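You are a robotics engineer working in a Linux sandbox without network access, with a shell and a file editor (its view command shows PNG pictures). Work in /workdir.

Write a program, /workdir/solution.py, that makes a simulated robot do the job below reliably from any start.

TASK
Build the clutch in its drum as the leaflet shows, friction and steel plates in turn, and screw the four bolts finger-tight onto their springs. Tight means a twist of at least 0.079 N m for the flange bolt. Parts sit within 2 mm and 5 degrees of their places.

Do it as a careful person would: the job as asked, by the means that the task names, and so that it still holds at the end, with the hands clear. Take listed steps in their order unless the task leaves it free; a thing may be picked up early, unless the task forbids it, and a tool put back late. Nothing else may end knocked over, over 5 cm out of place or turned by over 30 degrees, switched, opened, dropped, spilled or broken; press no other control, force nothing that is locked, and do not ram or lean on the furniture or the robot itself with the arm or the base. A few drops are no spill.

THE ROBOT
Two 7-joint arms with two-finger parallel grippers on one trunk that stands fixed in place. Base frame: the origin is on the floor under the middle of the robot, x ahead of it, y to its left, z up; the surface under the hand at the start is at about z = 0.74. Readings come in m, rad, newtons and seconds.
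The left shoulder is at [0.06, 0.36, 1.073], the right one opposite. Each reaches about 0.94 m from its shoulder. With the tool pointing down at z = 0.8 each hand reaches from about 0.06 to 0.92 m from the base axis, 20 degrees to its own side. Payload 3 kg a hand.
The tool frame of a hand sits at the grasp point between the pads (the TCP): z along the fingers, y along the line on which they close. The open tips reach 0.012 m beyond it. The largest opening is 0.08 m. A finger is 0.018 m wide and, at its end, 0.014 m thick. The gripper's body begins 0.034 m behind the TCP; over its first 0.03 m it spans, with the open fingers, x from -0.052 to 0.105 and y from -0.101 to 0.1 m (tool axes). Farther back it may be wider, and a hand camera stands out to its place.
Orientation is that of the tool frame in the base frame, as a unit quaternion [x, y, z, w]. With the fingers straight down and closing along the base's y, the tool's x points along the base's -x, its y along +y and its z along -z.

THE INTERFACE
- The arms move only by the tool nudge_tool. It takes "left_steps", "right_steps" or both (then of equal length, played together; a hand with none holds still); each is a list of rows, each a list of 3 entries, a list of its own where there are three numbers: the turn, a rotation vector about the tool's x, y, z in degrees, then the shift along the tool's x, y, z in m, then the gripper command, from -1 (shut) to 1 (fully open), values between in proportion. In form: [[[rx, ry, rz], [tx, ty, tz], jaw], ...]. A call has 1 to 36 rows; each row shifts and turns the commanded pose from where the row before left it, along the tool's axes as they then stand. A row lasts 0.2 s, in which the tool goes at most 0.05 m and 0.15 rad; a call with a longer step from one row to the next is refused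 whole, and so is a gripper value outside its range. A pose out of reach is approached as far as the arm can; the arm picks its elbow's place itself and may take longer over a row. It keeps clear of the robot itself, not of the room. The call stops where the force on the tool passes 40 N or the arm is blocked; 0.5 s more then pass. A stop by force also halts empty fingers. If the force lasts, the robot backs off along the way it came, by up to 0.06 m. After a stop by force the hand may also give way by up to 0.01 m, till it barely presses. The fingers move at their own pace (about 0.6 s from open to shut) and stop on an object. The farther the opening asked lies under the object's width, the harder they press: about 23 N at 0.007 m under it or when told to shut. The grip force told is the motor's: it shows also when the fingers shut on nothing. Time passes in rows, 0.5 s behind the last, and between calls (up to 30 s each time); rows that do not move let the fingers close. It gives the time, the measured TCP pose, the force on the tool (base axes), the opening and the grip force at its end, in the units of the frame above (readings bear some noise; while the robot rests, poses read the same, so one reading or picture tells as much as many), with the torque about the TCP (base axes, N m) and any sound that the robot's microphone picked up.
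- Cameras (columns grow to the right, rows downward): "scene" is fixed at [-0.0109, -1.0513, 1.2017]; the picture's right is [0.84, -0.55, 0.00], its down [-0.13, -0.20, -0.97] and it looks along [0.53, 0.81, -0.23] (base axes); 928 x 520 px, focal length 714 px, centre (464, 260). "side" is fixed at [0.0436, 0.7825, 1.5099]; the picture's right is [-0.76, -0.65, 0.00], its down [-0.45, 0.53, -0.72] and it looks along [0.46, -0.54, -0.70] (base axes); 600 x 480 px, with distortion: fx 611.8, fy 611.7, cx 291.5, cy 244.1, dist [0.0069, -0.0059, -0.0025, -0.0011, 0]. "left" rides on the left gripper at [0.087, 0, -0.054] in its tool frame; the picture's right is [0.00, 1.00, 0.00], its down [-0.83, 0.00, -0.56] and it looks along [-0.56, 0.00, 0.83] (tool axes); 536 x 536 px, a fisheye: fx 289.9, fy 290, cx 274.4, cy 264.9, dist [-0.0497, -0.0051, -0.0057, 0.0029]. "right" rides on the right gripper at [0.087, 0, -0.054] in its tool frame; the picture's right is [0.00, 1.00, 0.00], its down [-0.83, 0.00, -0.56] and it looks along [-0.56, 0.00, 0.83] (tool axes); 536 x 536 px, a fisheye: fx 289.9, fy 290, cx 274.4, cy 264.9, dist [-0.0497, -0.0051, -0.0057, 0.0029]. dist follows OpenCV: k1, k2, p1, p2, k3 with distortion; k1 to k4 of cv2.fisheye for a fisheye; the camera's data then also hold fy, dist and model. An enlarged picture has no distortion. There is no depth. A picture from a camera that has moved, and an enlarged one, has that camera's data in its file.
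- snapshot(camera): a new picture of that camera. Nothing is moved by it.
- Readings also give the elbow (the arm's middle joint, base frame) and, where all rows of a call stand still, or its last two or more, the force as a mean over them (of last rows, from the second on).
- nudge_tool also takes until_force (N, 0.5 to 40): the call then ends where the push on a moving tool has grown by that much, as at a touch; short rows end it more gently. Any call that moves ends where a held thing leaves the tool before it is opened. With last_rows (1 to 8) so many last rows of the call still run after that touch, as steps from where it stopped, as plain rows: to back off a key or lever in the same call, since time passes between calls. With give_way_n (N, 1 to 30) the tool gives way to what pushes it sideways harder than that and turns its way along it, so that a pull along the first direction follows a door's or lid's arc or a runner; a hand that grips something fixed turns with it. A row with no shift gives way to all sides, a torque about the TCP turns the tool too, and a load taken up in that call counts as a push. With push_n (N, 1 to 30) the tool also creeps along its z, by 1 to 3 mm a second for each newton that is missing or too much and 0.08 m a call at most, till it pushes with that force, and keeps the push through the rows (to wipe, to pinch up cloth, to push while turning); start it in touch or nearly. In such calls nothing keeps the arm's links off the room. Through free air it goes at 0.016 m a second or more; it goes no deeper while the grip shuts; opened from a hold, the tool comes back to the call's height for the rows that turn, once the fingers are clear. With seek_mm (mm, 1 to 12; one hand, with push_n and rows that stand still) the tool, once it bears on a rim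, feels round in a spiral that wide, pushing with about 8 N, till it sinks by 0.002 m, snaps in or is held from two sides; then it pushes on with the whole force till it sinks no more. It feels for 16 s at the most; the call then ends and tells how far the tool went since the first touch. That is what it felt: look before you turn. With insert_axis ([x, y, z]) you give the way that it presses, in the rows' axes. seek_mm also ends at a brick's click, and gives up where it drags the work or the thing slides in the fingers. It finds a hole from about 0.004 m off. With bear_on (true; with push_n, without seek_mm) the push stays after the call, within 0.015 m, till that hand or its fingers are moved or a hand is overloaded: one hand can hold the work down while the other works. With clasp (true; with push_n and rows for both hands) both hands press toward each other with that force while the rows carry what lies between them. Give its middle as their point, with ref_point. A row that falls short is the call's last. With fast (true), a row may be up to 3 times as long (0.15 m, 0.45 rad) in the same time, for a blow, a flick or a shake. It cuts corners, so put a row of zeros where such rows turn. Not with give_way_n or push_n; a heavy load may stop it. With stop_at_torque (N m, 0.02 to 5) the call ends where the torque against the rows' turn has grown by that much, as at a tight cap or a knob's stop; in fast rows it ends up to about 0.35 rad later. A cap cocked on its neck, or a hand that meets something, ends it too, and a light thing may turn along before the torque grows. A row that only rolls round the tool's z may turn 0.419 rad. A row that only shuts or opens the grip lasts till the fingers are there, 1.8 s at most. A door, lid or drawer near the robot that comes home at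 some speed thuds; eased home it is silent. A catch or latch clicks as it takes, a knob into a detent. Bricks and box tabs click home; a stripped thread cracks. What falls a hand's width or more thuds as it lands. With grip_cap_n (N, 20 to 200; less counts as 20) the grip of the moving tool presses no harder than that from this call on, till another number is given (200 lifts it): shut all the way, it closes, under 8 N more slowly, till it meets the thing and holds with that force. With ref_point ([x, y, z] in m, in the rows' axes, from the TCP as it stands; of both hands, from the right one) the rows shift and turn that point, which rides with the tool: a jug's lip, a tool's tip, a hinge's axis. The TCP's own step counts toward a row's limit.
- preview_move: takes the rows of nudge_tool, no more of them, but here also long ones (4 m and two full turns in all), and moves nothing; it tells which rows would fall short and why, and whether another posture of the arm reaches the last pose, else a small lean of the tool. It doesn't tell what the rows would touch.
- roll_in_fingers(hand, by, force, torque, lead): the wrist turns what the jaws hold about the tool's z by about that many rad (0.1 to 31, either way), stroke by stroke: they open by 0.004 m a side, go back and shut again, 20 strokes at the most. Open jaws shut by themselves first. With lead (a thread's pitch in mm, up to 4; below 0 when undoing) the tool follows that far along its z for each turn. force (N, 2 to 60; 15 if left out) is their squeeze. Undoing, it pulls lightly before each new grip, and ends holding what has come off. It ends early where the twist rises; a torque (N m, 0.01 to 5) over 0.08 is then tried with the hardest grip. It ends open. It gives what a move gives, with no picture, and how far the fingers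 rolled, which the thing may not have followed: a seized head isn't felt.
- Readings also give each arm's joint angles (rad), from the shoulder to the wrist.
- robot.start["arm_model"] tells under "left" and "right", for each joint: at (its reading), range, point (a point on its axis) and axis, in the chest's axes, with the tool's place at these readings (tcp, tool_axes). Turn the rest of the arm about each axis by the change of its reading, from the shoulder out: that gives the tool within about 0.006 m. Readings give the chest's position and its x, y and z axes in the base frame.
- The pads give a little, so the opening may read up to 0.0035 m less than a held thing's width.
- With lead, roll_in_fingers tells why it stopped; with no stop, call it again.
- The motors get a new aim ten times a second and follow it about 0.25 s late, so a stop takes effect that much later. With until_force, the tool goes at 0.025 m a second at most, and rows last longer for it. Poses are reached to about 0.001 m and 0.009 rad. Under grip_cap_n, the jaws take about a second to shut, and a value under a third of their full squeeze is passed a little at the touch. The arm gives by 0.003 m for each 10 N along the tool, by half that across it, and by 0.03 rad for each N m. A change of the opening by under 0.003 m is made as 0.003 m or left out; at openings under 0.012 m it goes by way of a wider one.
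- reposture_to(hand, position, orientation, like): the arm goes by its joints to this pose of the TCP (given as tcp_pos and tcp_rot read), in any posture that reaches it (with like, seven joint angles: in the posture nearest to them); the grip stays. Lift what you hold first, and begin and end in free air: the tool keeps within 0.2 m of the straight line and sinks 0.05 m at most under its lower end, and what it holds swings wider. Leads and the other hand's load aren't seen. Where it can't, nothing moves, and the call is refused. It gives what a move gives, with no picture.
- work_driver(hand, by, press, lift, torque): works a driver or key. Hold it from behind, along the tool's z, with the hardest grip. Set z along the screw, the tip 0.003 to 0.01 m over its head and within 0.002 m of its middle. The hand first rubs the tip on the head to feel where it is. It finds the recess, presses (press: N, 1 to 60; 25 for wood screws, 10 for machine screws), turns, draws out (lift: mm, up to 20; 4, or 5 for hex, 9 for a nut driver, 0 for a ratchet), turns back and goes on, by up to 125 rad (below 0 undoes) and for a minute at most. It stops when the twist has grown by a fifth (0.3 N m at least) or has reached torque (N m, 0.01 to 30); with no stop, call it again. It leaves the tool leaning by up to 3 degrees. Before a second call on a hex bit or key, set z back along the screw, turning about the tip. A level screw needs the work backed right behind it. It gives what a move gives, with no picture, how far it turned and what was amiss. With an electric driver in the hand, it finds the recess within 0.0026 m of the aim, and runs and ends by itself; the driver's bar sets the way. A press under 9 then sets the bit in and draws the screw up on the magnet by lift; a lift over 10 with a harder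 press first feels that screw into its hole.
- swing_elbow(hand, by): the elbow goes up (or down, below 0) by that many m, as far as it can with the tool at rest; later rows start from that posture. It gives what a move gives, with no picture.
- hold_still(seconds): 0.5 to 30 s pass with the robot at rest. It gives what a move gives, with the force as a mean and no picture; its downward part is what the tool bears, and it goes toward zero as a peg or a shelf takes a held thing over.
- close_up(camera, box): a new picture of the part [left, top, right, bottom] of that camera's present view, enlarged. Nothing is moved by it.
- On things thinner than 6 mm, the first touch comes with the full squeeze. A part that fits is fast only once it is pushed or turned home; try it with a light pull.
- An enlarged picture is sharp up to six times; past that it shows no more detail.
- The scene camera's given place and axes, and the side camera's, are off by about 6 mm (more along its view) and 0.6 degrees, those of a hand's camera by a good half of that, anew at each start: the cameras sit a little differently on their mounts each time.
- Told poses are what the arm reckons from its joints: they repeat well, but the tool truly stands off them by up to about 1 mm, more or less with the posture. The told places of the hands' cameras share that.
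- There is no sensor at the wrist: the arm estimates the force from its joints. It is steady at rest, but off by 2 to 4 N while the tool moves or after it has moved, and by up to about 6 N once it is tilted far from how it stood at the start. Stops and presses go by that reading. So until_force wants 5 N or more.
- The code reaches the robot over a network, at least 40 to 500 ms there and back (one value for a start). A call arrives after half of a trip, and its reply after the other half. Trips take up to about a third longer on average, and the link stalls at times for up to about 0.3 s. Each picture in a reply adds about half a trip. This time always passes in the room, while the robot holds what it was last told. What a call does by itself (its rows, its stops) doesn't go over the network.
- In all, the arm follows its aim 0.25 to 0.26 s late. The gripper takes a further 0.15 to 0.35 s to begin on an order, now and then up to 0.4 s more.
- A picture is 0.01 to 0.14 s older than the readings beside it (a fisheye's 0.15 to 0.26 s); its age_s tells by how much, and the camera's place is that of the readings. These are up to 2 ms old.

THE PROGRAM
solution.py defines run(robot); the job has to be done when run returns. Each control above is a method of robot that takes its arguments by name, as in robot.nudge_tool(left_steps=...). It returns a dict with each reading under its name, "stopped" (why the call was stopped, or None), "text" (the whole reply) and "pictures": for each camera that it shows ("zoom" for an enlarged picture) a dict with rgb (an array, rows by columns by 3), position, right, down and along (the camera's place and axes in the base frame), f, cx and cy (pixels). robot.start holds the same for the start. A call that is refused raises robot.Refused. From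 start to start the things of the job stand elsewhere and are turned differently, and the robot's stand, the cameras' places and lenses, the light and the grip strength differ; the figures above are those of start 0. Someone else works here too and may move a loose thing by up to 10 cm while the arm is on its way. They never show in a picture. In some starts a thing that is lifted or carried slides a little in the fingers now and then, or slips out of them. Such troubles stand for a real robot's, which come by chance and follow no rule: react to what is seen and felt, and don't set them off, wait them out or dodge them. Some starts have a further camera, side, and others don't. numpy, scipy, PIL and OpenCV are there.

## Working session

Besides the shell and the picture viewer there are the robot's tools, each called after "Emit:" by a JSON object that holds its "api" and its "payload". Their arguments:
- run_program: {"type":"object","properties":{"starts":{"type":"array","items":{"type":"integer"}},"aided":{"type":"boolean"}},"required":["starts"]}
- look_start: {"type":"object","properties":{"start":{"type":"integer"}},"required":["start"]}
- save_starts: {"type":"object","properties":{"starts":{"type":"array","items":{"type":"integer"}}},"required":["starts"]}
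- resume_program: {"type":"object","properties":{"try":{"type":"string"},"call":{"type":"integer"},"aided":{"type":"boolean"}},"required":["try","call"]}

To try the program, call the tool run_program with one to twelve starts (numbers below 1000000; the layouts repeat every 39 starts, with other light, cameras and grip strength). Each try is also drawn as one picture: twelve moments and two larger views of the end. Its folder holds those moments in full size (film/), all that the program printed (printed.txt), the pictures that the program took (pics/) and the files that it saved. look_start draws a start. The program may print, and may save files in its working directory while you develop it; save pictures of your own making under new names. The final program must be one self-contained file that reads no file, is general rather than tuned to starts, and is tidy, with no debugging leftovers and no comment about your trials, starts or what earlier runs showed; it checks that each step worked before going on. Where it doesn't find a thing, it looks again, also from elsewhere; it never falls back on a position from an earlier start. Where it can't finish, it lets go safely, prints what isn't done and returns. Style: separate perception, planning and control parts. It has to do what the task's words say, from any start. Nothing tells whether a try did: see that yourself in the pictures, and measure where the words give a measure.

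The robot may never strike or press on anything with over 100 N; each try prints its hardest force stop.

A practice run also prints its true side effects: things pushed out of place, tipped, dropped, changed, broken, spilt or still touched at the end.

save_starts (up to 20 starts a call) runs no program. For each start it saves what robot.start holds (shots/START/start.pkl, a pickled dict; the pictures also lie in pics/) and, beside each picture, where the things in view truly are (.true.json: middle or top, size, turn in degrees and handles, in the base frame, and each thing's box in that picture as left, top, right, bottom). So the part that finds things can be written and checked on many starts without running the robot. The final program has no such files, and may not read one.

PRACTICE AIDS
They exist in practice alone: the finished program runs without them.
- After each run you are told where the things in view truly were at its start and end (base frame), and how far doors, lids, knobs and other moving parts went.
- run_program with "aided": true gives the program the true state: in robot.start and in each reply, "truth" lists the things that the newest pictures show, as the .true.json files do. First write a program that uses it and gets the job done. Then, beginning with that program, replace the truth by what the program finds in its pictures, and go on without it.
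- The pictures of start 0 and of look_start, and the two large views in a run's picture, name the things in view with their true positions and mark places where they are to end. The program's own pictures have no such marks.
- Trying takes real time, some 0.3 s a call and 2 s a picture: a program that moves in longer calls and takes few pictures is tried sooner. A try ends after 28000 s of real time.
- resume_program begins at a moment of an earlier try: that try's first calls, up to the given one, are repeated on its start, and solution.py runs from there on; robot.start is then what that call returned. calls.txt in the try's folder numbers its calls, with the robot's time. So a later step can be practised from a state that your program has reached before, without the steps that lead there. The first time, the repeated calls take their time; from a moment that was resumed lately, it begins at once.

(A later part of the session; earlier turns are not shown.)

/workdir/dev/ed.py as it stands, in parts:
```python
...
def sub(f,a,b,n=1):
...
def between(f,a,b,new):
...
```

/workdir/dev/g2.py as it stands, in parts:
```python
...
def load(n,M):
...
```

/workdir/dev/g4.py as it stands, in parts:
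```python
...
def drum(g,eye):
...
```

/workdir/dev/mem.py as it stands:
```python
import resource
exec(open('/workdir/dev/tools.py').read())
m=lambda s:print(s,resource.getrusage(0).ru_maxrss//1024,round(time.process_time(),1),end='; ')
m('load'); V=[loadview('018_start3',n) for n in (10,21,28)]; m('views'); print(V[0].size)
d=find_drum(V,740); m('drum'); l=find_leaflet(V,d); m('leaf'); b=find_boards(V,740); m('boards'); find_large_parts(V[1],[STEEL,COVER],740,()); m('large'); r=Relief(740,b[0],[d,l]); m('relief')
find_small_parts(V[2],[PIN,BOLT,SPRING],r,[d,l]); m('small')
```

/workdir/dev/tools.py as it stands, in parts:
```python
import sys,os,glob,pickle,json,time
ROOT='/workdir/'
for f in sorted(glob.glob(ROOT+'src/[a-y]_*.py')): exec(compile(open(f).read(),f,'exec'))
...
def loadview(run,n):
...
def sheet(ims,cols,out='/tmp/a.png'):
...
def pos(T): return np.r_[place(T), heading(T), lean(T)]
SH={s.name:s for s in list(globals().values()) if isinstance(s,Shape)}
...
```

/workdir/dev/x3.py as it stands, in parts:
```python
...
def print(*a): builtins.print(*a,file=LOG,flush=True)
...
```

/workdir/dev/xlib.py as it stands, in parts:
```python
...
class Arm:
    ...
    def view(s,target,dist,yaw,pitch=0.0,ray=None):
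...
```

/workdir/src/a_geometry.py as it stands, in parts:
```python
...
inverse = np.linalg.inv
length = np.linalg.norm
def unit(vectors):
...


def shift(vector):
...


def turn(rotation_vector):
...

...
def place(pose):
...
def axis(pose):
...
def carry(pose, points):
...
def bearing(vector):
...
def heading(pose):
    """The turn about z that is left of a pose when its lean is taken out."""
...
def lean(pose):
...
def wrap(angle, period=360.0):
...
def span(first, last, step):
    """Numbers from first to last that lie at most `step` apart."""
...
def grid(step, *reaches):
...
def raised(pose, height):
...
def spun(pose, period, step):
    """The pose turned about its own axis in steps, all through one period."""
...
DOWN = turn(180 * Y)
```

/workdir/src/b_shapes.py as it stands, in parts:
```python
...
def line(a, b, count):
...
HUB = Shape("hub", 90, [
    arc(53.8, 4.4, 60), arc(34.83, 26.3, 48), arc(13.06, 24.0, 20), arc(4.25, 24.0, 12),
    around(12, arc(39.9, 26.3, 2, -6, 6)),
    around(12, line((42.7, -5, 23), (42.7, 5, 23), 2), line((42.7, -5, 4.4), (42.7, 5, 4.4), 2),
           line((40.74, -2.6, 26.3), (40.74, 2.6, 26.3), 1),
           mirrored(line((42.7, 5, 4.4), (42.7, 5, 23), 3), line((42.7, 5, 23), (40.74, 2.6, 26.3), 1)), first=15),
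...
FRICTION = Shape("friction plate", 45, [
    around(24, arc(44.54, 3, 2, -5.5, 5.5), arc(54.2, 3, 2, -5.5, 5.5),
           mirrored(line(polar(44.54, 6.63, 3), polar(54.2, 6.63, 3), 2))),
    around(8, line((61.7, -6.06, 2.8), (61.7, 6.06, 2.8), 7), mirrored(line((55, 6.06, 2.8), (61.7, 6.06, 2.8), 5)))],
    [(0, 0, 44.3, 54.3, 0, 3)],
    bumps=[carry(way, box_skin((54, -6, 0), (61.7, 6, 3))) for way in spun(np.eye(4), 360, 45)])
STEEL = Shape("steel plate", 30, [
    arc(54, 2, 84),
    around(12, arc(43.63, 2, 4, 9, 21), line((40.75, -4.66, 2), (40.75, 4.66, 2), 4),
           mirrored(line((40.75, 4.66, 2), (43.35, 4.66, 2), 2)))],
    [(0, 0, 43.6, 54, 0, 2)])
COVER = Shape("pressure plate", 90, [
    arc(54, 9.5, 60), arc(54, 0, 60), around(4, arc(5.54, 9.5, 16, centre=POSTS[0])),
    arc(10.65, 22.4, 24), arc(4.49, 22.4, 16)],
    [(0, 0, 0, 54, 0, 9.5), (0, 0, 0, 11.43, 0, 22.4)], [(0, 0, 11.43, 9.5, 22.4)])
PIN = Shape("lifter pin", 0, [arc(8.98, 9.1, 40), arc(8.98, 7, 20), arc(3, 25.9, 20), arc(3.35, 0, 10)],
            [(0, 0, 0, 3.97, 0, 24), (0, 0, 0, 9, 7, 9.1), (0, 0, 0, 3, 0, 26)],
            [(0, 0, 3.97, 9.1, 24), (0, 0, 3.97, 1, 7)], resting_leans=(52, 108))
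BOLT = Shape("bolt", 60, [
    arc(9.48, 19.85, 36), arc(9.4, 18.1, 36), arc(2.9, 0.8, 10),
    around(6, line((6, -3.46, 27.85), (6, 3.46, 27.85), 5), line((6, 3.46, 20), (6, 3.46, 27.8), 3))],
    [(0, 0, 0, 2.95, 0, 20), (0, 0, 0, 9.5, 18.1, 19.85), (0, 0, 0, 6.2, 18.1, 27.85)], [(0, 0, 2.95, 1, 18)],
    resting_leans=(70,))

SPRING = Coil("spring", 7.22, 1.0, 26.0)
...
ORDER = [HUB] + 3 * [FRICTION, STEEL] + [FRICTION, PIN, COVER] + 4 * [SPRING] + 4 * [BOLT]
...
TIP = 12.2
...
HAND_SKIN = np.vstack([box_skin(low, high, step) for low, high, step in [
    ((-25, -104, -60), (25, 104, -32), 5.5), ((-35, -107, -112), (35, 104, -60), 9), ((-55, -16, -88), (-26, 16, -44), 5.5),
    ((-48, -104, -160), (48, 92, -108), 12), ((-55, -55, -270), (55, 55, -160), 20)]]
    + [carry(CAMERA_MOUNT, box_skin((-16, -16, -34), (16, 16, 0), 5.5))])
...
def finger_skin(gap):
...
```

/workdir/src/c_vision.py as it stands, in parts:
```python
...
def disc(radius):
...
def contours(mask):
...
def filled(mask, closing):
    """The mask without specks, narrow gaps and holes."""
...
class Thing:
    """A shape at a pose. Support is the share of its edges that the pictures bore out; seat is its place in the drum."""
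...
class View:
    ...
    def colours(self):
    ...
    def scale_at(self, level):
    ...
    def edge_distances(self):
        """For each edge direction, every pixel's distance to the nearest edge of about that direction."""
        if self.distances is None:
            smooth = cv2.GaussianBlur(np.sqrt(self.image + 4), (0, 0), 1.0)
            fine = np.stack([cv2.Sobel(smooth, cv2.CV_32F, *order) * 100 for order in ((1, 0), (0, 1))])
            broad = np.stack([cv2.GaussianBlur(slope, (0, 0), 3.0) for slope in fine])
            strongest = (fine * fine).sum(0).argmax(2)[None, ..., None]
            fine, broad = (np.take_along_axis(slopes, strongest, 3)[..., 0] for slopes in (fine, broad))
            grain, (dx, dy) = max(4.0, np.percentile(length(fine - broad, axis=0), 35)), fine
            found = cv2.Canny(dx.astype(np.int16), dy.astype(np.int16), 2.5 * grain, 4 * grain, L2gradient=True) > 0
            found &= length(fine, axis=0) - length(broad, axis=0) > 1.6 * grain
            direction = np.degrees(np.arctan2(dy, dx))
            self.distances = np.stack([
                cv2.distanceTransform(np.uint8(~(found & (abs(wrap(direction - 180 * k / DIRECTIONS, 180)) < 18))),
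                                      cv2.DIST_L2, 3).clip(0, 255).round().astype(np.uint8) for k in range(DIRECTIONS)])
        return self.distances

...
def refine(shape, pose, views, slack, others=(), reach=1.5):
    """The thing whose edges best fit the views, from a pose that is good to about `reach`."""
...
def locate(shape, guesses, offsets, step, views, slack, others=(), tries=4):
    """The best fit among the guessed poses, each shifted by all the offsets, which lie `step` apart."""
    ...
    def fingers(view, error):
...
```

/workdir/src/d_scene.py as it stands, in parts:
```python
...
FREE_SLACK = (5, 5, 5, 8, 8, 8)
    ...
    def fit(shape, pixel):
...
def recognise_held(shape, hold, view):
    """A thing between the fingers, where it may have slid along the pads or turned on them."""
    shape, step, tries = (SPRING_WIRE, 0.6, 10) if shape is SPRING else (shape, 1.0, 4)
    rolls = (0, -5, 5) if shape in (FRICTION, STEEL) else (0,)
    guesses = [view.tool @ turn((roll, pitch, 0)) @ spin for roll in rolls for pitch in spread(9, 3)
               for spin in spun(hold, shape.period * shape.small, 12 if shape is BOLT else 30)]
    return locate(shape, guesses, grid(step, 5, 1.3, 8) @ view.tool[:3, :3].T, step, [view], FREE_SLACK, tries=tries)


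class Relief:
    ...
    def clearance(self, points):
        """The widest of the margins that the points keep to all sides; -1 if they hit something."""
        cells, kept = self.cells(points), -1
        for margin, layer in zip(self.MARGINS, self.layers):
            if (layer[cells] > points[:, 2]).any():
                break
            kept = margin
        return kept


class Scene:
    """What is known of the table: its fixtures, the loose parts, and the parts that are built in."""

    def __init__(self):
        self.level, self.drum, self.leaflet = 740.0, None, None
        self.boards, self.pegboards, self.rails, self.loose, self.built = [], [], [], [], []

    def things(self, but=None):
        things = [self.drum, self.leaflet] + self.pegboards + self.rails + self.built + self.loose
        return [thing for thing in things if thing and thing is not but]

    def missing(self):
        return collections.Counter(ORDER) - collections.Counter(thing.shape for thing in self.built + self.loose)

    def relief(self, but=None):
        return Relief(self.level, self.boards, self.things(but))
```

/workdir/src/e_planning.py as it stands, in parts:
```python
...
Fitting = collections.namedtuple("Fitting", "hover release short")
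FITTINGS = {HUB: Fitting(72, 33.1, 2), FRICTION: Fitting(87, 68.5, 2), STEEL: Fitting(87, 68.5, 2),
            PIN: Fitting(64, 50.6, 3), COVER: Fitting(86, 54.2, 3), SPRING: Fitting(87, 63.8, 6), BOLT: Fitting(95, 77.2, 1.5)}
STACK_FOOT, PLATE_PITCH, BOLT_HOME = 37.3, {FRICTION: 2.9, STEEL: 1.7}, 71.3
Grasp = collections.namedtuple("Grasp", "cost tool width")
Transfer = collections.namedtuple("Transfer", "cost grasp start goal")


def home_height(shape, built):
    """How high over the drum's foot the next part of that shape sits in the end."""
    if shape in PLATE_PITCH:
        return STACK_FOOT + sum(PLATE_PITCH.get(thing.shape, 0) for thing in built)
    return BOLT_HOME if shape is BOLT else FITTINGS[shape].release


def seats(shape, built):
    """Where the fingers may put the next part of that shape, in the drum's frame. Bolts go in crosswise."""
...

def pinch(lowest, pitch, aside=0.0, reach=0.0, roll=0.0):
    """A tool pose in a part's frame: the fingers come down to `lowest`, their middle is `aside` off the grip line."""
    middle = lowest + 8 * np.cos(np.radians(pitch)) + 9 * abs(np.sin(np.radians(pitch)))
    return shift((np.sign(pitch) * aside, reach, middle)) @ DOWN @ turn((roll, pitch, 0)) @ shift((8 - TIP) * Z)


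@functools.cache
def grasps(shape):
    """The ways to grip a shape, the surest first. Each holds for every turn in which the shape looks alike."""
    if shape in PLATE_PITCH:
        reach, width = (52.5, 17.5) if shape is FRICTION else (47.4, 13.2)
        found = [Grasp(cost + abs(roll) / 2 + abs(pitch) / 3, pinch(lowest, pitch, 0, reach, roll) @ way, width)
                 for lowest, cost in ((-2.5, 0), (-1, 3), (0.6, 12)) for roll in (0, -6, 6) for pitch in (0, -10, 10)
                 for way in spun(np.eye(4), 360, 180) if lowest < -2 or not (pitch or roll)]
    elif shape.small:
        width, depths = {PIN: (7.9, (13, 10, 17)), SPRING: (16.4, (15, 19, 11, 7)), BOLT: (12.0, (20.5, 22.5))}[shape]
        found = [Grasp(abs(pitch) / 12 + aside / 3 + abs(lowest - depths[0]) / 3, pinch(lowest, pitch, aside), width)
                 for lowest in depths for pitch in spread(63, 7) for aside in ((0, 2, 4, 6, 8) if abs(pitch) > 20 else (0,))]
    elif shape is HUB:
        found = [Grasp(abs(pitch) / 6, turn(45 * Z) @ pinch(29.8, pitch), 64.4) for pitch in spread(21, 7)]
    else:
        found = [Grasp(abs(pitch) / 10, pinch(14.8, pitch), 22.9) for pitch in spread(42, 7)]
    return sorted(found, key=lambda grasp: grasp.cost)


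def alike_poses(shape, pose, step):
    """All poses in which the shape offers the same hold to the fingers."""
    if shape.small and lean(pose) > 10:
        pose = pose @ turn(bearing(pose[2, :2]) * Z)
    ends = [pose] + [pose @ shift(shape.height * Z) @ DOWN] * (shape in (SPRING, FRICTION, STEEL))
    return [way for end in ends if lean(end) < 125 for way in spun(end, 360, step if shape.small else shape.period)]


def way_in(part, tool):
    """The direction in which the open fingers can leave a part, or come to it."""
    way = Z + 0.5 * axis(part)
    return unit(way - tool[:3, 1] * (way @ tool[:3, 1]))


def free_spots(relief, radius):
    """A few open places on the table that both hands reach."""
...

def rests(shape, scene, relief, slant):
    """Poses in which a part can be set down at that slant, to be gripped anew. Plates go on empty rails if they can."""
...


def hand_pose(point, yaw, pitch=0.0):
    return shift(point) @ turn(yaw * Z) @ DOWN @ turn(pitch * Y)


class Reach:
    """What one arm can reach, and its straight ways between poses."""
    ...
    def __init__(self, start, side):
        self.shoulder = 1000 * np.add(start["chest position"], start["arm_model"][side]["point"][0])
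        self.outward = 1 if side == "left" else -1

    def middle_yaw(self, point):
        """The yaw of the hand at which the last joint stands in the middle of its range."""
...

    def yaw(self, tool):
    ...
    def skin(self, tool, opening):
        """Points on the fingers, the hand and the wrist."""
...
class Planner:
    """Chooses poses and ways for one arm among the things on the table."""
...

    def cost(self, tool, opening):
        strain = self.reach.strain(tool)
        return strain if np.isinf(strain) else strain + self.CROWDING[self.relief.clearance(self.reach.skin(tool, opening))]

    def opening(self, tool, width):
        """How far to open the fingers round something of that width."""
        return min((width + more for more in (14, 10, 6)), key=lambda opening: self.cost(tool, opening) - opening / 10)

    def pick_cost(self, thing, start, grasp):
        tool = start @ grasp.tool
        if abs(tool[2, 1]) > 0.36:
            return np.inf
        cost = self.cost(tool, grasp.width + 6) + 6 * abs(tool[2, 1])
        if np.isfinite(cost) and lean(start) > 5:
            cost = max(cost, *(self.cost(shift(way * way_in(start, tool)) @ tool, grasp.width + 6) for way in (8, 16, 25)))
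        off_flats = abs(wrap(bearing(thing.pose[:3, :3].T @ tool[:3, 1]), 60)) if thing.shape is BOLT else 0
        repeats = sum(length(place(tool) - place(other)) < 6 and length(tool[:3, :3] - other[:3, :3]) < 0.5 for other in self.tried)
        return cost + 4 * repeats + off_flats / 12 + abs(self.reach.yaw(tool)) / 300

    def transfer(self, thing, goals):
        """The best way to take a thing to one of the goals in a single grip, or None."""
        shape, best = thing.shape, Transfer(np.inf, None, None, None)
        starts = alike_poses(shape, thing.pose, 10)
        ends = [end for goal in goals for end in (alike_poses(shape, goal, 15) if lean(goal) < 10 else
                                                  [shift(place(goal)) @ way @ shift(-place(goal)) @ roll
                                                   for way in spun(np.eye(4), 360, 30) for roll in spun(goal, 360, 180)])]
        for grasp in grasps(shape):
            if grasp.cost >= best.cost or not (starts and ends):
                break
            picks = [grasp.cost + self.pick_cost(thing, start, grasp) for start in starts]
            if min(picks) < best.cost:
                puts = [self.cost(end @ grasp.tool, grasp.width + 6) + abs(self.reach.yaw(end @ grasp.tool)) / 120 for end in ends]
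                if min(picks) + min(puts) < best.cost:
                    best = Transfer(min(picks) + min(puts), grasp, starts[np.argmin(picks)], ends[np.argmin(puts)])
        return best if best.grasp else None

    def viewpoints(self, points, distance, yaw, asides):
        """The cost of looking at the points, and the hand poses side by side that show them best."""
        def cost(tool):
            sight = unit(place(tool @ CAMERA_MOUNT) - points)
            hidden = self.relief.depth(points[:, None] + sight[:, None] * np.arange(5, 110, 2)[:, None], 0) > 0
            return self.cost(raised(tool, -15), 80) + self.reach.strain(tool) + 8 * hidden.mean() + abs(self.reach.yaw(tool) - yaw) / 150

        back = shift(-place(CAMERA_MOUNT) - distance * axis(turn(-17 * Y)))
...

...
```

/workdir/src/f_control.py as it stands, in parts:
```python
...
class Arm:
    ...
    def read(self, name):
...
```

```bash
cd /workdir && cat > /tmp/e.py <<'EOF'
exec(open('/workdir/dev/ed.py').read())
J='src/g_job.py'; P='src/e_planning.py'; B='src/b_shapes.py'; S='src/d_scene.py'; V='src/c_vision.py'; C='src/f_control.py'
sub(B,'resting_leans=(70,))','resting_leans=(70, 112))')
sub(P,'FRICTION: Fitting(87, 68.5, 2), STEEL: Fitting(87, 68.5, 2)','FRICTION: Fitting(87, 68, 2), STEEL: Fitting(87, 68, 2)')
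between(P,'Transfer = collections','def home_height','''Transfer = collections.namedtuple("Transfer", "cost side thing grasp start goal to_seat", defaults=6 * [None])


''')
between(P,'def pinch(','def way_in','''def pinch(lowest, pitch, aside=0.0, reach=0.0, roll=0.0):
    """A tool pose in a part's frame: the pads come down to `lowest`, and their middle is `aside` off the grip line."""
    middle = lowest + 8 * np.cos(np.radians(pitch)) + 9 * abs(np.sin(np.radians(pitch)))
    return shift((aside, reach, middle)) @ DOWN @ turn((roll, pitch, 0)) @ shift((8 - TIP) * Z)


def stem_grasps(width, foot, top, needed, depths):
    """Grips on a round or six-sided stretch of a small part, of which the pads should cover the needed length."""
    heights, found = span(foot, top, 0.25), []
    for lowest, pitch, aside in itertools.product(depths, spread(91, 7), spread(8, 2)):
        tool = pinch(lowest, pitch, aside)
        x, _, z = carry(inverse(tool), heights[:, None] * Z).T
        covered = np.clip(np.min([9 - abs(x), TIP - z, z + 5], axis=0) / 3, 0, 1).mean() * (top - foot) / needed
        if covered > 0.45:
            cost = abs(pitch) / 12 + abs(aside) / 5 + abs(lowest - depths[0]) / 4 + 8 * max(0, 1 - covered)
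            found.append(Grasp(cost, tool, width))
    return found


def flange_grasps(width, height):
    return [Grasp(10 - depth / 2, shift(height * Z) @ DOWN @ turn(pitch * Y) @ shift((depth - TIP) * Z), width)
            for pitch in spread(150, 10) for depth in (4, 5.5, 7)]


@functools.cache
def grasps(shape):
    """The ways to grip a shape, the surest first. Each holds for every turn in which the shape looks alike."""
    if shape in PLATE_PITCH:
        reach, width = (52.5, 17.5) if shape is FRICTION else (47.4, 13.2)
        found = [Grasp(cost + abs(roll) / 2 + abs(pitch) / 3, pinch(lowest, pitch, 0, reach, roll) @ way, width)
                 for lowest, cost in ((-2.5, 0), (-1, 3), (0.6, 12)) for roll in (0, -6, 6) for pitch in (0, -10, 10)
                 for way in spun(np.eye(4), 360, 180) if lowest < -2 or not (pitch or roll)]
    elif shape is HUB:
        found = [Grasp(abs(pitch) / 6, turn(45 * Z) @ pinch(29.8, pitch), 64.4) for pitch in spread(21, 7)]
    elif shape is COVER:
        found = [Grasp(abs(pitch) / 10, pinch(14.8, pitch), 22.9) for pitch in spread(42, 7)]
    elif shape is PIN:
        found = stem_grasps(7.9, 9.1, 24, 8, (13, 10, 17)) + flange_grasps(18, 8)
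    elif shape is BOLT:
        found = stem_grasps(12, 19.85, 27.85, 5.5, (20.5, 22.5)) + flange_grasps(19, 19)
    else:
        found = stem_grasps(16.4, 0, 26, 9, (15, 19, 11, 7, 3))
    return sorted(found, key=lambda grasp: grasp.cost)


def alike_poses(shape, pose, step):
    """All poses in which the shape offers the same hold to the fingers."""
    if shape.small and lean(pose) > 10:
        pose = pose @ turn(bearing(pose[2, :2]) * Z)
    ends = [pose]
    if shape in (SPRING, FRICTION, STEEL):
        ends = [end for end in (pose, pose @ shift(shape.height * Z) @ DOWN) if lean(end) < 125]
    return [way for end in ends for way in spun(end, 360, step if shape.small else shape.period)]


''')
between(P,'def rests(','def hand_pose','''def rests(thing, scene, relief, slant):
    """Poses in which a thing can be set down at that slant, to be gripped anew. Plates go on empty rails."""
    shape = thing.shape
    if shape in PLATE_PITCH:
        empty = [rails.pose for rails in scene.rails if relief.depth(carry(raised(rails.pose, 2), shape.skin[::5]), 2) < 0]
        return [end for pose in sorted(empty, key=lambda pose: length(place(pose)[:2] * (1, 2)))[:1]
                if length(place(pose) - thing.middle) > 10 for end in alike_poses(shape, pose, 0)]
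    attitude = turn(slant * Y)
    attitude = raised(attitude, -carry(attitude, shape.hull)[:, 2].min())
    return [way @ rolled for spot in free_spots(relief, shape.radius) for way in spun(shift(spot), 360, 30)
            for rolled in spun(attitude, 360 * bool(slant), 180)]


''')
sub(P,'''        self.outward = 1 if side == "left" else -1''','''        self.side, self.outward = side, 1 if side == "left" else -1''')
between(P,'    def cost(self, tool, opening)','    def opening(','''    def cost(self, tool, opening):
        if tool[2, 2] > 0 or self.relief.depth(carry(tool, finger_skin(round(opening))), 0) > 0:
            return np.inf
        strain = self.reach.strain(tool)
        return strain if np.isinf(strain) else strain + self.CROWDING[self.relief.clearance(self.reach.skin(tool, opening))]

''')
between(P,'    def pick_cost','    def viewpoints','''    def pick_cost(self, thing, start, grasp):
        tool, opening = start @ grasp.tool, grasp.width + 6
        cost = self.cost(tool, opening) if abs(tool[2, 1]) < 0.36 else np.inf
        if np.isinf(cost):
            return cost
        if lean(start) > 5:
            cost = max(cost, *(self.cost(shift(way * way_in(start, tool)) @ tool, opening) for way in (8, 16, 25)))
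        off_flats = abs(wrap(bearing(thing.pose[:3, :3].T @ tool[:3, 1]), 60)) if thing.shape is BOLT else 0
        repeats = sum(length(place(tool) - place(other)) < 6 and length(tool[:3, :3] - other[:3, :3]) < 0.5 for other in self.tried)
        return cost + 6 * abs(tool[2, 1]) + 4 * repeats + off_flats / 12 + abs(self.reach.yaw(tool)) / 300

    def put_cost(self, end, grasp):
        tool = end @ grasp.tool
        cost = self.cost(tool, grasp.width + 6)
        return cost if np.isinf(cost) else cost + abs(self.reach.yaw(tool)) / 120

    def transfer(self, thing, ends, extra, best):
        """The best way to take a thing to one of the ends in one grip, if with the extra cost it beats the best so far."""
        starts = alike_poses(thing.shape, thing.pose, 10)
        ends = [end for end in ends if self.reach.may_reach(place(end)) and self.reach.may_reach(thing.middle)]
        for grasp in grasps(thing.shape):
            if not ends or extra + grasp.cost + 1 >= best.cost:
                break
            picks = [extra + grasp.cost + self.pick_cost(thing, start, grasp) for start in starts]
            if min(picks) < best.cost:
                puts = [self.put_cost(end, grasp) for end in ends]
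                if min(picks) + min(puts) < best.cost:
                    best = Transfer(min(picks) + min(puts), self.reach.side, thing, grasp, starts[np.argmin(picks)], ends[np.argmin(puts)])
        return best

''')
sub(P,'''    def middle_yaw(self''','''    def may_reach(self, point):
        return length(point - self.shoulder) < self.STRETCH + self.WRIST_BACK + 60

    def middle_yaw(self''')
sub(P,'''            hidden = self.relief.depth(points[:, None] + sight[:, None] * np.arange(5, 110, 2)[:, None], 0) > 0
            return self.cost(raised(tool, -15), 80) + self.reach.strain(tool) + 8 * hidden.mean() + abs(self.reach.yaw(tool) - yaw) / 150
''','''            hidden = self.relief.depth(points[:, None] + sight[:, None] * np.arange(12, 110, 2)[:, None], 1) > 0
            poor_sight = 12 * hidden.mean() + 15 * max(0, sight[:, 2].mean() - 0.92)
            return self.cost(raised(tool, -15), 80) + self.reach.strain(tool) + poor_sight + abs(self.reach.yaw(tool) - yaw) / 150
''')
open('/workdir/'+P,'a').write('''

def plan_transfer(things, scene, reaches, tried, to_seat=True):
    """The best next move of any of the things: into its seat, or else to a place where it can be gripped better."""
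    best = Transfer(np.inf)
    for thing in things:
        shape, relief = thing.shape, scene.relief(thing)
        in_drum = [end for seat in seats(shape, scene.built) for end in alike_poses(shape, scene.drum.pose @ seat, 15)]
        aims = [(0, in_drum * to_seat), (7, rests(thing, scene, relief, 0))]
        aims += [(slant / 3, rests(thing, scene, relief, slant)) for slant in shape.resting_leans if slant < lean(thing.pose) + 30]
        for (detour, ends), reach in itertools.product(aims, reaches):
            found = Planner(reach, relief, tried).transfer(thing, ends, detour + 2 * (reach.side == "right"), best)
            best = best if found is best else found._replace(to_seat=not detour)
    return best if best.thing else None


def plan_next(things, scene, reaches, tried):
    """The next move towards fitting one of the things. If none can be gripped, a neighbour is to be moved away."""
    def urgency(thing):
        """What lies on the drum goes first, then lying springs, since a leaning hand needs the room between the posts."""
        on_drum = length((thing.middle - scene.drum.middle)[:2]) < 50 + thing.shape.radius
        return 2 * on_drum + (thing.shape is SPRING and lean(thing.pose) > 45)

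    things = sorted(things, key=lambda thing: (-urgency(thing), lean(thing.pose) > 10, length(thing.middle - reaches[0].shoulder)))
    plans = (plan_transfer(list(group), scene, reaches, tried) for _, group in itertools.groupby(things, urgency))
    distances = {other: min(length(other.middle - thing.middle) - thing.shape.radius for thing in things) - other.shape.radius
                 for other in scene.loose if other not in things}
    clearings = (plan_transfer([other], scene, reaches, tried, to_seat=False)
                 for other in sorted(distances, key=distances.get) if distances[other] < 60)
    return next(filter(None, itertools.chain(plans, clearings)), None)
''')
between(S,'        cells, kept = self.cells(points), -1','\n\nclass Scene','''        cells, heights = self.cells(points), points[:, 2]
        for margin, layer in zip(self.MARGINS[::-1], self.layers[::-1]):
            near = layer[cells] > heights
            if not near.any():
                return margin
            cells, heights = cells[near], heights[near]
        return -1
''')
sub(S,'''    return locate(shape, guesses, grid(step, 5, 1.3, 8) @ view.tool[:3, :3].T, step, [view], FREE_SLACK, tries=tries)
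''','''    fit = locate(shape, guesses, grid(step, 5, 1.3, 8) @ view.tool[:3, :3].T, step, [view], FREE_SLACK, tries=tries)
    sight = unit(fit.middle - place(view.camera))
    fits = [refine(shape, shift(depth * sight) @ fit.pose, [view], FREE_SLACK, reach=0.6) for depth in spread(3, 1.5)]
    return max([fit] + fits, key=lambda found: found.support)
''')
between(V,'            smooth = cv2.GaussianBlur(np.sqrt(self.image + 4)','            grain, (dx, dy)','''            fine = broad = np.zeros((2, 1, 1), np.float32)
            for channel in cv2.split(self.image):
                smooth = cv2.GaussianBlur(np.sqrt(channel + 4), (0, 0), 1.0)
                slopes = np.stack([cv2.Sobel(smooth, cv2.CV_32F, *order, scale=100) for order in ((1, 0), (0, 1))])
                stronger = (slopes * slopes).sum(0) > (fine * fine).sum(0)
                fine = np.where(stronger, slopes, fine)
                broad = np.where(stronger, [cv2.GaussianBlur(slope, (0, 0), 3.0) for slope in slopes], broad)
''')
EOF
python /tmp/e.py; python dev/mem.py; cat >> dev/tools.py <<'EOF'
def loadscene(run,call):
    d,arms=pickle.load(open(ROOT+f'runs/{run}/state{call}.pkl','rb')); sc=Scene(); T=lambda t:Thing(SH[t[0]],*t[1:])
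    for k,v in d.items(): setattr(sc,k,[T(t) for t in v] if k!='boards' and isinstance(v,list) else T(v) if isinstance(v,tuple) else v)
    return sc
def states(run): return sorted(int(f.split('state')[-1][:-4]) for f in glob.glob(ROOT+f'runs/{run}/state*.pkl'))
def reaches(): 
    st=pickle.load(open(ROOT+'shots/0/start.pkl','rb')); return [Reach(st,s) for s in('left','right')]
def tell(t):
    if not t: return 'NONE'
    a,b=t.start@t.grasp.tool@DOWN,t.goal@t.grasp.tool@DOWN
    return f"{t.thing.shape.name[:3]}({t.thing.middle[0]:.0f},{t.thing.middle[1]:.0f},L{lean(t.thing.pose):.0f}) {t.side[0]} c{t.cost:.1f} g{t.grasp.cost:.1f} w{t.grasp.width:.0f} {heading(a):.0f}/{lean(a):.0f}->{heading(b):.0f}/{lean(b):.0f} "+('seat' if t.to_seat else f'rest{lean(t.goal):.0f}')
EOF
cat > dev/simplan.py <<'EOF'
exec(open('/workdir/dev/tools.py').read())
R=reaches()
def simulate(sc,name):
    out=[]; t00=time.process_time()
    for shape in ORDER[len(sc.built):]:
        things=[t for t in sc.loose if t.shape is shape]
        for k in range(6):
            t0=time.process_time(); t=things and plan_next(things,sc,R,[]); dt=time.process_time()-t0
            if not t or t.cost>5 and shape is not COVER or dt>3: out.append(tell(t)+f' {dt:.0f}s')
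            if not t: print(name,*out,shape.name,sep=' | '); return
            if t.to_seat:
                seat=inverse(sc.drum.pose)@t.goal; seat=raised(seat,home_height(shape,sc.built)-seat[2,3]); sc.loose.remove(t.thing); sc.built.append(Thing(shape,sc.drum.pose@seat,seat=seat)); break
            t.thing.pose=t.goal
    print(name,*out,f'{time.process_time()-t00:.0f}s',sep=' | ')
if __name__=='__main__':
  for a in sys.argv[1:]:
    run,_,c=a.partition(':'); simulate(loadscene(run,c or states(run)[0]),a)
EOF
echo; export OMP_NUM_THREADS=1; python dev/simplan.py 018_start{3,3:644,4,5,9,10} & python dev/simplan.py 018_start{11,15,20,31,37}; wait
```

```text
load 119 1.2; views 175 1.3; [ 867 1173]
drum 247 2.3; leaf 278 3.9; boards 278 4.1; large 285 4.8; relief 289 5.0; small 356 7.6; 
018_start3 | ste(772,-130,L0) r c10.4 g0.0 w13 83/0->88/0 rest0 0s | ste(616,-264,L0) l c14.4 g3.3 w13 -107/10->0/10 seat 0s | spr(689,176,L92) l c12.1 g6.0 w16 177/46->0/42 seat 2s | bol(782,80,L1) l c8.1 g3.8 w12 -105/6->60/7 seat 1s | 10s
018_start3:644 | NONE 1s | bolt
018_start4 | ste(749,-138,L1) r c5.7 g0.0 w13 85/1->90/0 seat 0s | ste(596,-278,L0) l c8.5 g3.3 w13 -76/10->0/10 seat 0s | spr(798,-27,L1) l c12.5 g2.2 w16 -30/15->0/14 rest0 2s | NONE 1s | lifter pin
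018_start5 | ste(582,-238,L0) l c5.9 g3.3 w13 -75/10->0/10 seat 0s | lif(819,39,L1) r c15.1 g2.7 w8 50/28->0/28 rest0 6s | spr(751,260,L92) l c11.3 g6.6 w16 89/32->0/56 seat 2s | NONE 3s | spring
018_start9 | ste(758,-135,L1) r c5.7 g0.0 w13 85/1->90/0 seat 0s | ste(606,-275,L0) r c13.7 g6.3 w13 105/12->-0/12 seat 0s | spr(788,205,L90) l c45.0 g11.2 w16 -92/12->-0/6 rest90 4s | spr(367,60,L90) l c9.6 g6.0 w16 -0/48->-60/42 seat 1s | bol(774,-33,L0) l c6.3 g2.6 w12 -39/14->-15/14 seat 1s | 10s
018_start10 | ste(601,-209,L0) l c11.0 g6.3 w13 -75/12->-0/12 seat 0s | bol(618,46,L39) l c7.4 g1.5 w12 -85/32->-0/7 seat 2s | NONE 2s | bolt
018_start11 | ste(635,-181,L0) l c7.5 g3.3 w13 -77/10->0/10 seat 0s | bol(711,91,L0) l c7.5 g0.0 w12 33/0->0/0 rest0 2s | lif(696,118,L76) l c28.6 g9.1 w8 19/8->-0/32 rest52 2s | spr(803,305,L91) l c11.6 g6.6 w16 92/33->0/56 seat 1s | spr(832,126,L3) l c15.1 g5.2 w16 90/3->30/0 seat 5s | bol(670,49,L112) l c57.3 g8.0 w19 -101/28->0/28 rest112 1s | bol(453,120,L112) l c33.8 g7.2 w19 0/22->0/20 rest70 1s | bol(453,120,L70) l c8.6 g4.1 w12 -0/35->-15/35 seat 0s | 18s
018_start15 | ste(793,-160,L0) r c10.5 g0.0 w13 86/0->91/0 rest0 0s | ste(643,-305,L0) r c17.7 g3.3 w13 76/10->91/10 rest0 0s | spr(558,-49,L94) l c18.9 g9.5 w16 66/23->-60/63 seat 3s | spr(852,-37,L1) r c11.8 g4.0 w16 50/27->45/28 seat 6s | bol(844,166,L1) l c14.7 g5.7 w12 -153/8->-150/7 seat 1s | 16s
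018_start20 | ste(705,-180,L1) l c11.6 g3.3 w13 -104/9->-0/10 seat 0s | ste(856,-38,L0) r c18.9 g6.3 w13 85/12->91/12 rest0 0s | spr(914,329,L2) l c12.5 g2.7 w16 20/23->-0/21 seat 11s | spr(861,86,L1) l c16.2 g6.2 w16 -150/56->-150/56 seat 7s | 26s
018_start31 | ste(808,-34,L0) l c7.3 g3.3 w13 -95/10->0/10 seat 0s | ste(656,-175,L0) l c7.6 g3.3 w13 -75/10->0/10 seat 0s | lif(716,192,L1) l c12.7 g4.1 w8 -30/14->0/14 rest0 3s | spr(695,263,L91) l c11.7 g7.0 w16 178/26->0/63 seat 3s | spr(776,307,L93) l c15.8 g9.5 w16 88/30->45/63 seat 1s | bol(731,168,L1) l c6.4 g2.3 w12 -151/7->60/7 seat 0s | 11s
018_start37 | ste(807,-85,L0) r c10.7 g0.0 w13 85/0->90/0 rest0 0s | ste(658,-226,L0) l c14.5 g3.3 w13 -105/10->-0/10 seat 0s | spr(533,221,L0) l c1.2 g0.0 w16 0/0->45/0 seat 4s | spr(518,75,L0) l c1.5 g0.0 w16 -0/0->-75/0 seat 4s | spr(605,109,L2) l c2.0 g0.0 w16 0/2->45/0 seat 3s | bol(834,26,L0) l c16.4 g3.2 w12 141/21->0/21 rest0 4s | NONE 3s | spring
```

```bash
cd /workdir && cat > dev/why.py <<'EOF'
exec(open('/workdir/dev/tools.py').read())
R=reaches()
def advance(sc,n,keep):
    for shape in ORDER[len(sc.built):n]:
        t=[t for t in sc.loose if t.shape is shape and t is not keep][0]; seat=seats(shape,sc.built)[0]; seat=raised(seat,home_height(shape,sc.built)-seat[2,3]); sc.loose.remove(t); sc.built.append(Thing(shape,sc.drum.pose@seat,seat=seat))
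def why(run,c,xy,n,drop=()):
    sc=loadscene(run,c or states(run)[0]); near=lambda xy:min(sc.loose,key=lambda t:length(t.middle[:2]-xy)); th=near(xy)
    for d in drop: sc.loose.remove(near(d))
    advance(sc,n,th); rel=sc.relief(th); print(run,th.shape.name,pos(th.pose),'axis',axis(th.pose),'drum',place(sc.drum.pose)[:2],'leaf',pos(sc.leaflet.pose)[[0,1,3]])
    for r in R:
        P=Planner(r,rel); C=collections.Counter(); ok=[]
        for g in grasps(th.shape):
            for s in alike_poses(th.shape,th.pose,10):
                tool=s@g.tool; o=g.width+6
                if abs(tool[2,1])>.36 or lean(tool@DOWN)>64: continue
                if rel.depth(carry(tool,finger_skin(round(o))),0)>0: C['finger']+=1
                elif rel.depth(carry(tool,HAND_SKIN),0)>0: C['hand']+=1
                elif rel.depth(r.skin(tool,o),0)>0: C['wrist']+=1
                elif np.isinf(r.strain(tool)): C['strain']+=1
                elif np.isinf(c:=P.pick_cost(th,s,g)): C['wayin']+=1
                else: ok.append((round(c+g.cost,1),g.width,round(lean(g.tool@DOWN)),round(heading(tool@DOWN)),round(lean(tool@DOWN))))
        print('  ',r.side,dict(C),len(ok),[tuple(map(float,o)) for o in sorted(ok)[:3]])
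    H=rel.layers[0].reshape(rel.CELLS); i,j=(th.middle[:2]-rel.CORNER).astype(int)
    im=cv2.applyColorMap(np.uint8(np.sqrt((H[i-130:i+130,j-130:j+130]-sc.level).clip(0)/265)*255),cv2.COLORMAP_TURBO)
    for p in carry(th.pose,th.shape.skin): im[int(p[0]-rel.CORNER[0])-i+130,int(p[1]-rel.CORNER[1])-j+130]=255
    return im[::-1,::-1]
if __name__=='__main__':
  sheet([why('018_start3',644,(778,57),0),why('018_start4',0,(813,-17),8,[(798,-27)]),why('018_start5',0,(864,192),10),why('018_start10',0,(808,147),14),why('018_start37',0,(789,45),10)],5)
EOF
python dev/why.py
```

```text
018_start3 bolt [774.41  69.08 756.   -14.06 111.78] axis [ 0.26 -0.89 -0.37] drum [797.23 150.16] leaf [899.83 117.81  -1.34]
   left {'finger': 858, 'hand': 3, 'strain': 1} 0 []
   right {'finger': 858, 'hand': 3, 'strain': 1} 0 []
018_start4 lifter pin [811.72  -4.23 751.56 -84.39 107.89] axis [ 0.07 -0.95 -0.31] drum [747.21 100.18] leaf [854.38 151.13  -0.15]
   left {'finger': 1586, 'hand': 44} 0 []
   right {'finger': 1586, 'hand': 44} 0 []
018_start5 spring [863.89 192.09 747.84  -0.     0.56] axis [-0.    0.01  1.  ] drum [797.08 150.53] leaf [904.54 146.81  -0.15]
   left {'finger': 21802, 'hand': 942, 'strain': 44} 0 []
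   right {'finger': 21802, 'hand': 942, 'strain': 44} 0 []
018_start10 bolt [807.7  147.29 747.87  41.85   0.93] axis [0.01 0.01 1.  ] drum [746.58 200.36] leaf [852.79 199.75  -0.18]
   left {'finger': 4652, 'hand': 747, 'strain': 31} 6 [(9.9, 12.0, 0.0, -28.0, 1.0), (10.4, 12.0, 0.0, -28.0, 1.0), (11.2, 12.0, 0.0, -18.0, 1.0)]
   right {'finger': 4652, 'hand': 747, 'strain': 37} 0 []
018_start37 spring [788.99  31.62 747.96  88.69  89.84] axis [0.02 1.   0.  ] drum [796.61 149.89] leaf [903.75 146.8   -0.37]
   left {'finger': 6540} 0 []
   right {'finger': 6540} 0 []
```

View /tmp/a.png

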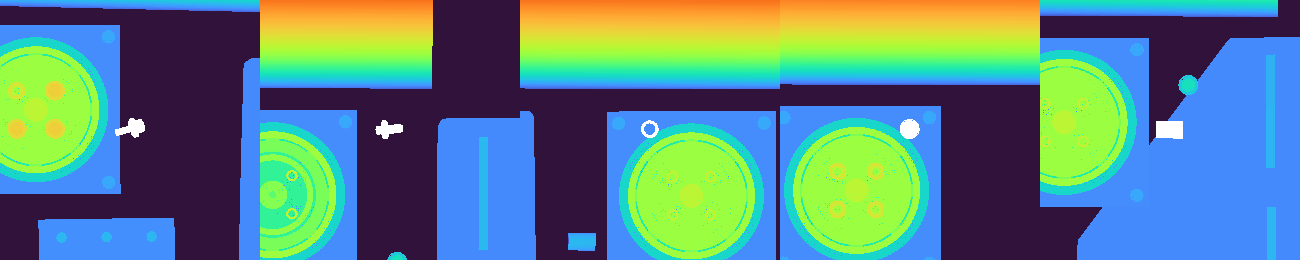

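```bash
cd /workdir && python - <<'EOF'
exec(open('/workdir/dev/tools.py').read())
sc=loadscene('018_start3',644); th=sc.loose[0]; rel=sc.relief(th)
print([len(grasps(s)) for s in (BOLT,PIN,SPRING)],len(HAND_SKIN),len(finger_skin(20)), finger_skin(25).min(0), finger_skin(25).max(0))
s=alike_poses(BOLT,th.pose,10)[0]
for g in grasps(BOLT):
    t=s@g.tool
    if g.width==19 and lean(t@DOWN)<15: P=carry(t,finger_skin(25)); d=rel.layers[0][rel.cells(P)]-P[:,2]; print(pos(t@DOWN),d.max(),P[d.argmax()])
print(sum(g.width==19 for g in grasps(BOLT)), [round(lean(g.tool@DOWN)) for g in grasps(BOLT) if g.width==19][:40])
EOF
```

```text
[293, 594, 919] 4098 1584 [-10.6 -37.7 -34. ] [10.6 37.7 12.2]
[779.56  51.09 754.04 105.97  11.78] 4.955710314537328 [802.82  67.22 743.47]
[779.31  51.96 754.15 105.97   1.78] 6.268116537245646 [803.12  66.18 742.16]
[779.06  52.83 754.09 105.97   8.22] 7.696033335107131 [802.86  67.09 740.73]
[779.64  50.8  755.51 105.97  11.78] 3.487296729929085 [802.9   66.92 744.94]
[779.32  51.91 755.64 105.97   1.78] 4.768839502198034 [803.13  66.14 743.66]
[779.    53.04 755.58 105.97   8.22] 6.211447623659296 [802.8   67.3  742.22]
[779.73  50.51 756.97 105.97  11.78] 2.0188831453208422 [802.99  66.63 746.41]
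[779.34  51.87 757.14 105.97   1.78] 3.2695624671503083 [803.14  66.1  745.16]
[778.94  53.24 757.06 105.97   8.22] 4.726861912211348 [802.74  67.5  743.7 ]
93 [150, 140, 130, 120, 110, 100, 90, 80, 70, 60, 50, 40, 30, 20, 10, 0, 10, 20, 30, 40, 50, 60, 70, 80, 90, 100, 110, 120, 130, 140, 150, 150, 140, 130, 120, 110, 100, 90, 80, 70]
```

```bash
cd /workdir && cat > /tmp/h.py <<'EOF'
exec(open('/workdir/dev/tools.py').read())
ims=[]
for s in (37,3,4,5,9,10,11,13,15,20,26,31):
    run=f'018_start{s}'
    if states(run): sc=loadscene(run,states(run)[0]); print(s,len(sc.boards),[round(p.support,2) for p in sc.pegboards],end='; ')
    v=loadview(run,28); scale=v.scale_at(740); im=np.uint8(v.rgb[...,::-1].clip(0,255)).copy()
    m=cv2.morphologyEx(filled(v.colours['wood'],1),cv2.MORPH_OPEN,disc(7*scale))
    cv2.drawContours(im,contours(m),-1,(0,255,0),3); ims.append(cv2.resize(im[100:900],None,fx=.45,fy=.45,interpolation=cv2.INTER_AREA))
sheet(ims,4)
EOF
python /tmp/h.py
```

```text
37 4 []; 3 5 [np.float64(0.82)]; 4 6 [np.float64(0.86)]; 5 6 [np.float64(0.86)]; 9 6 [np.float64(0.84)]; 10 5 [np.float64(0.85)]; 11 5 [np.float64(0.87)]; 15 6 [np.float64(0.8)]; 20 5 [np.float64(0.85)]; 31 5 [np.float64(0.87)]; 
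```

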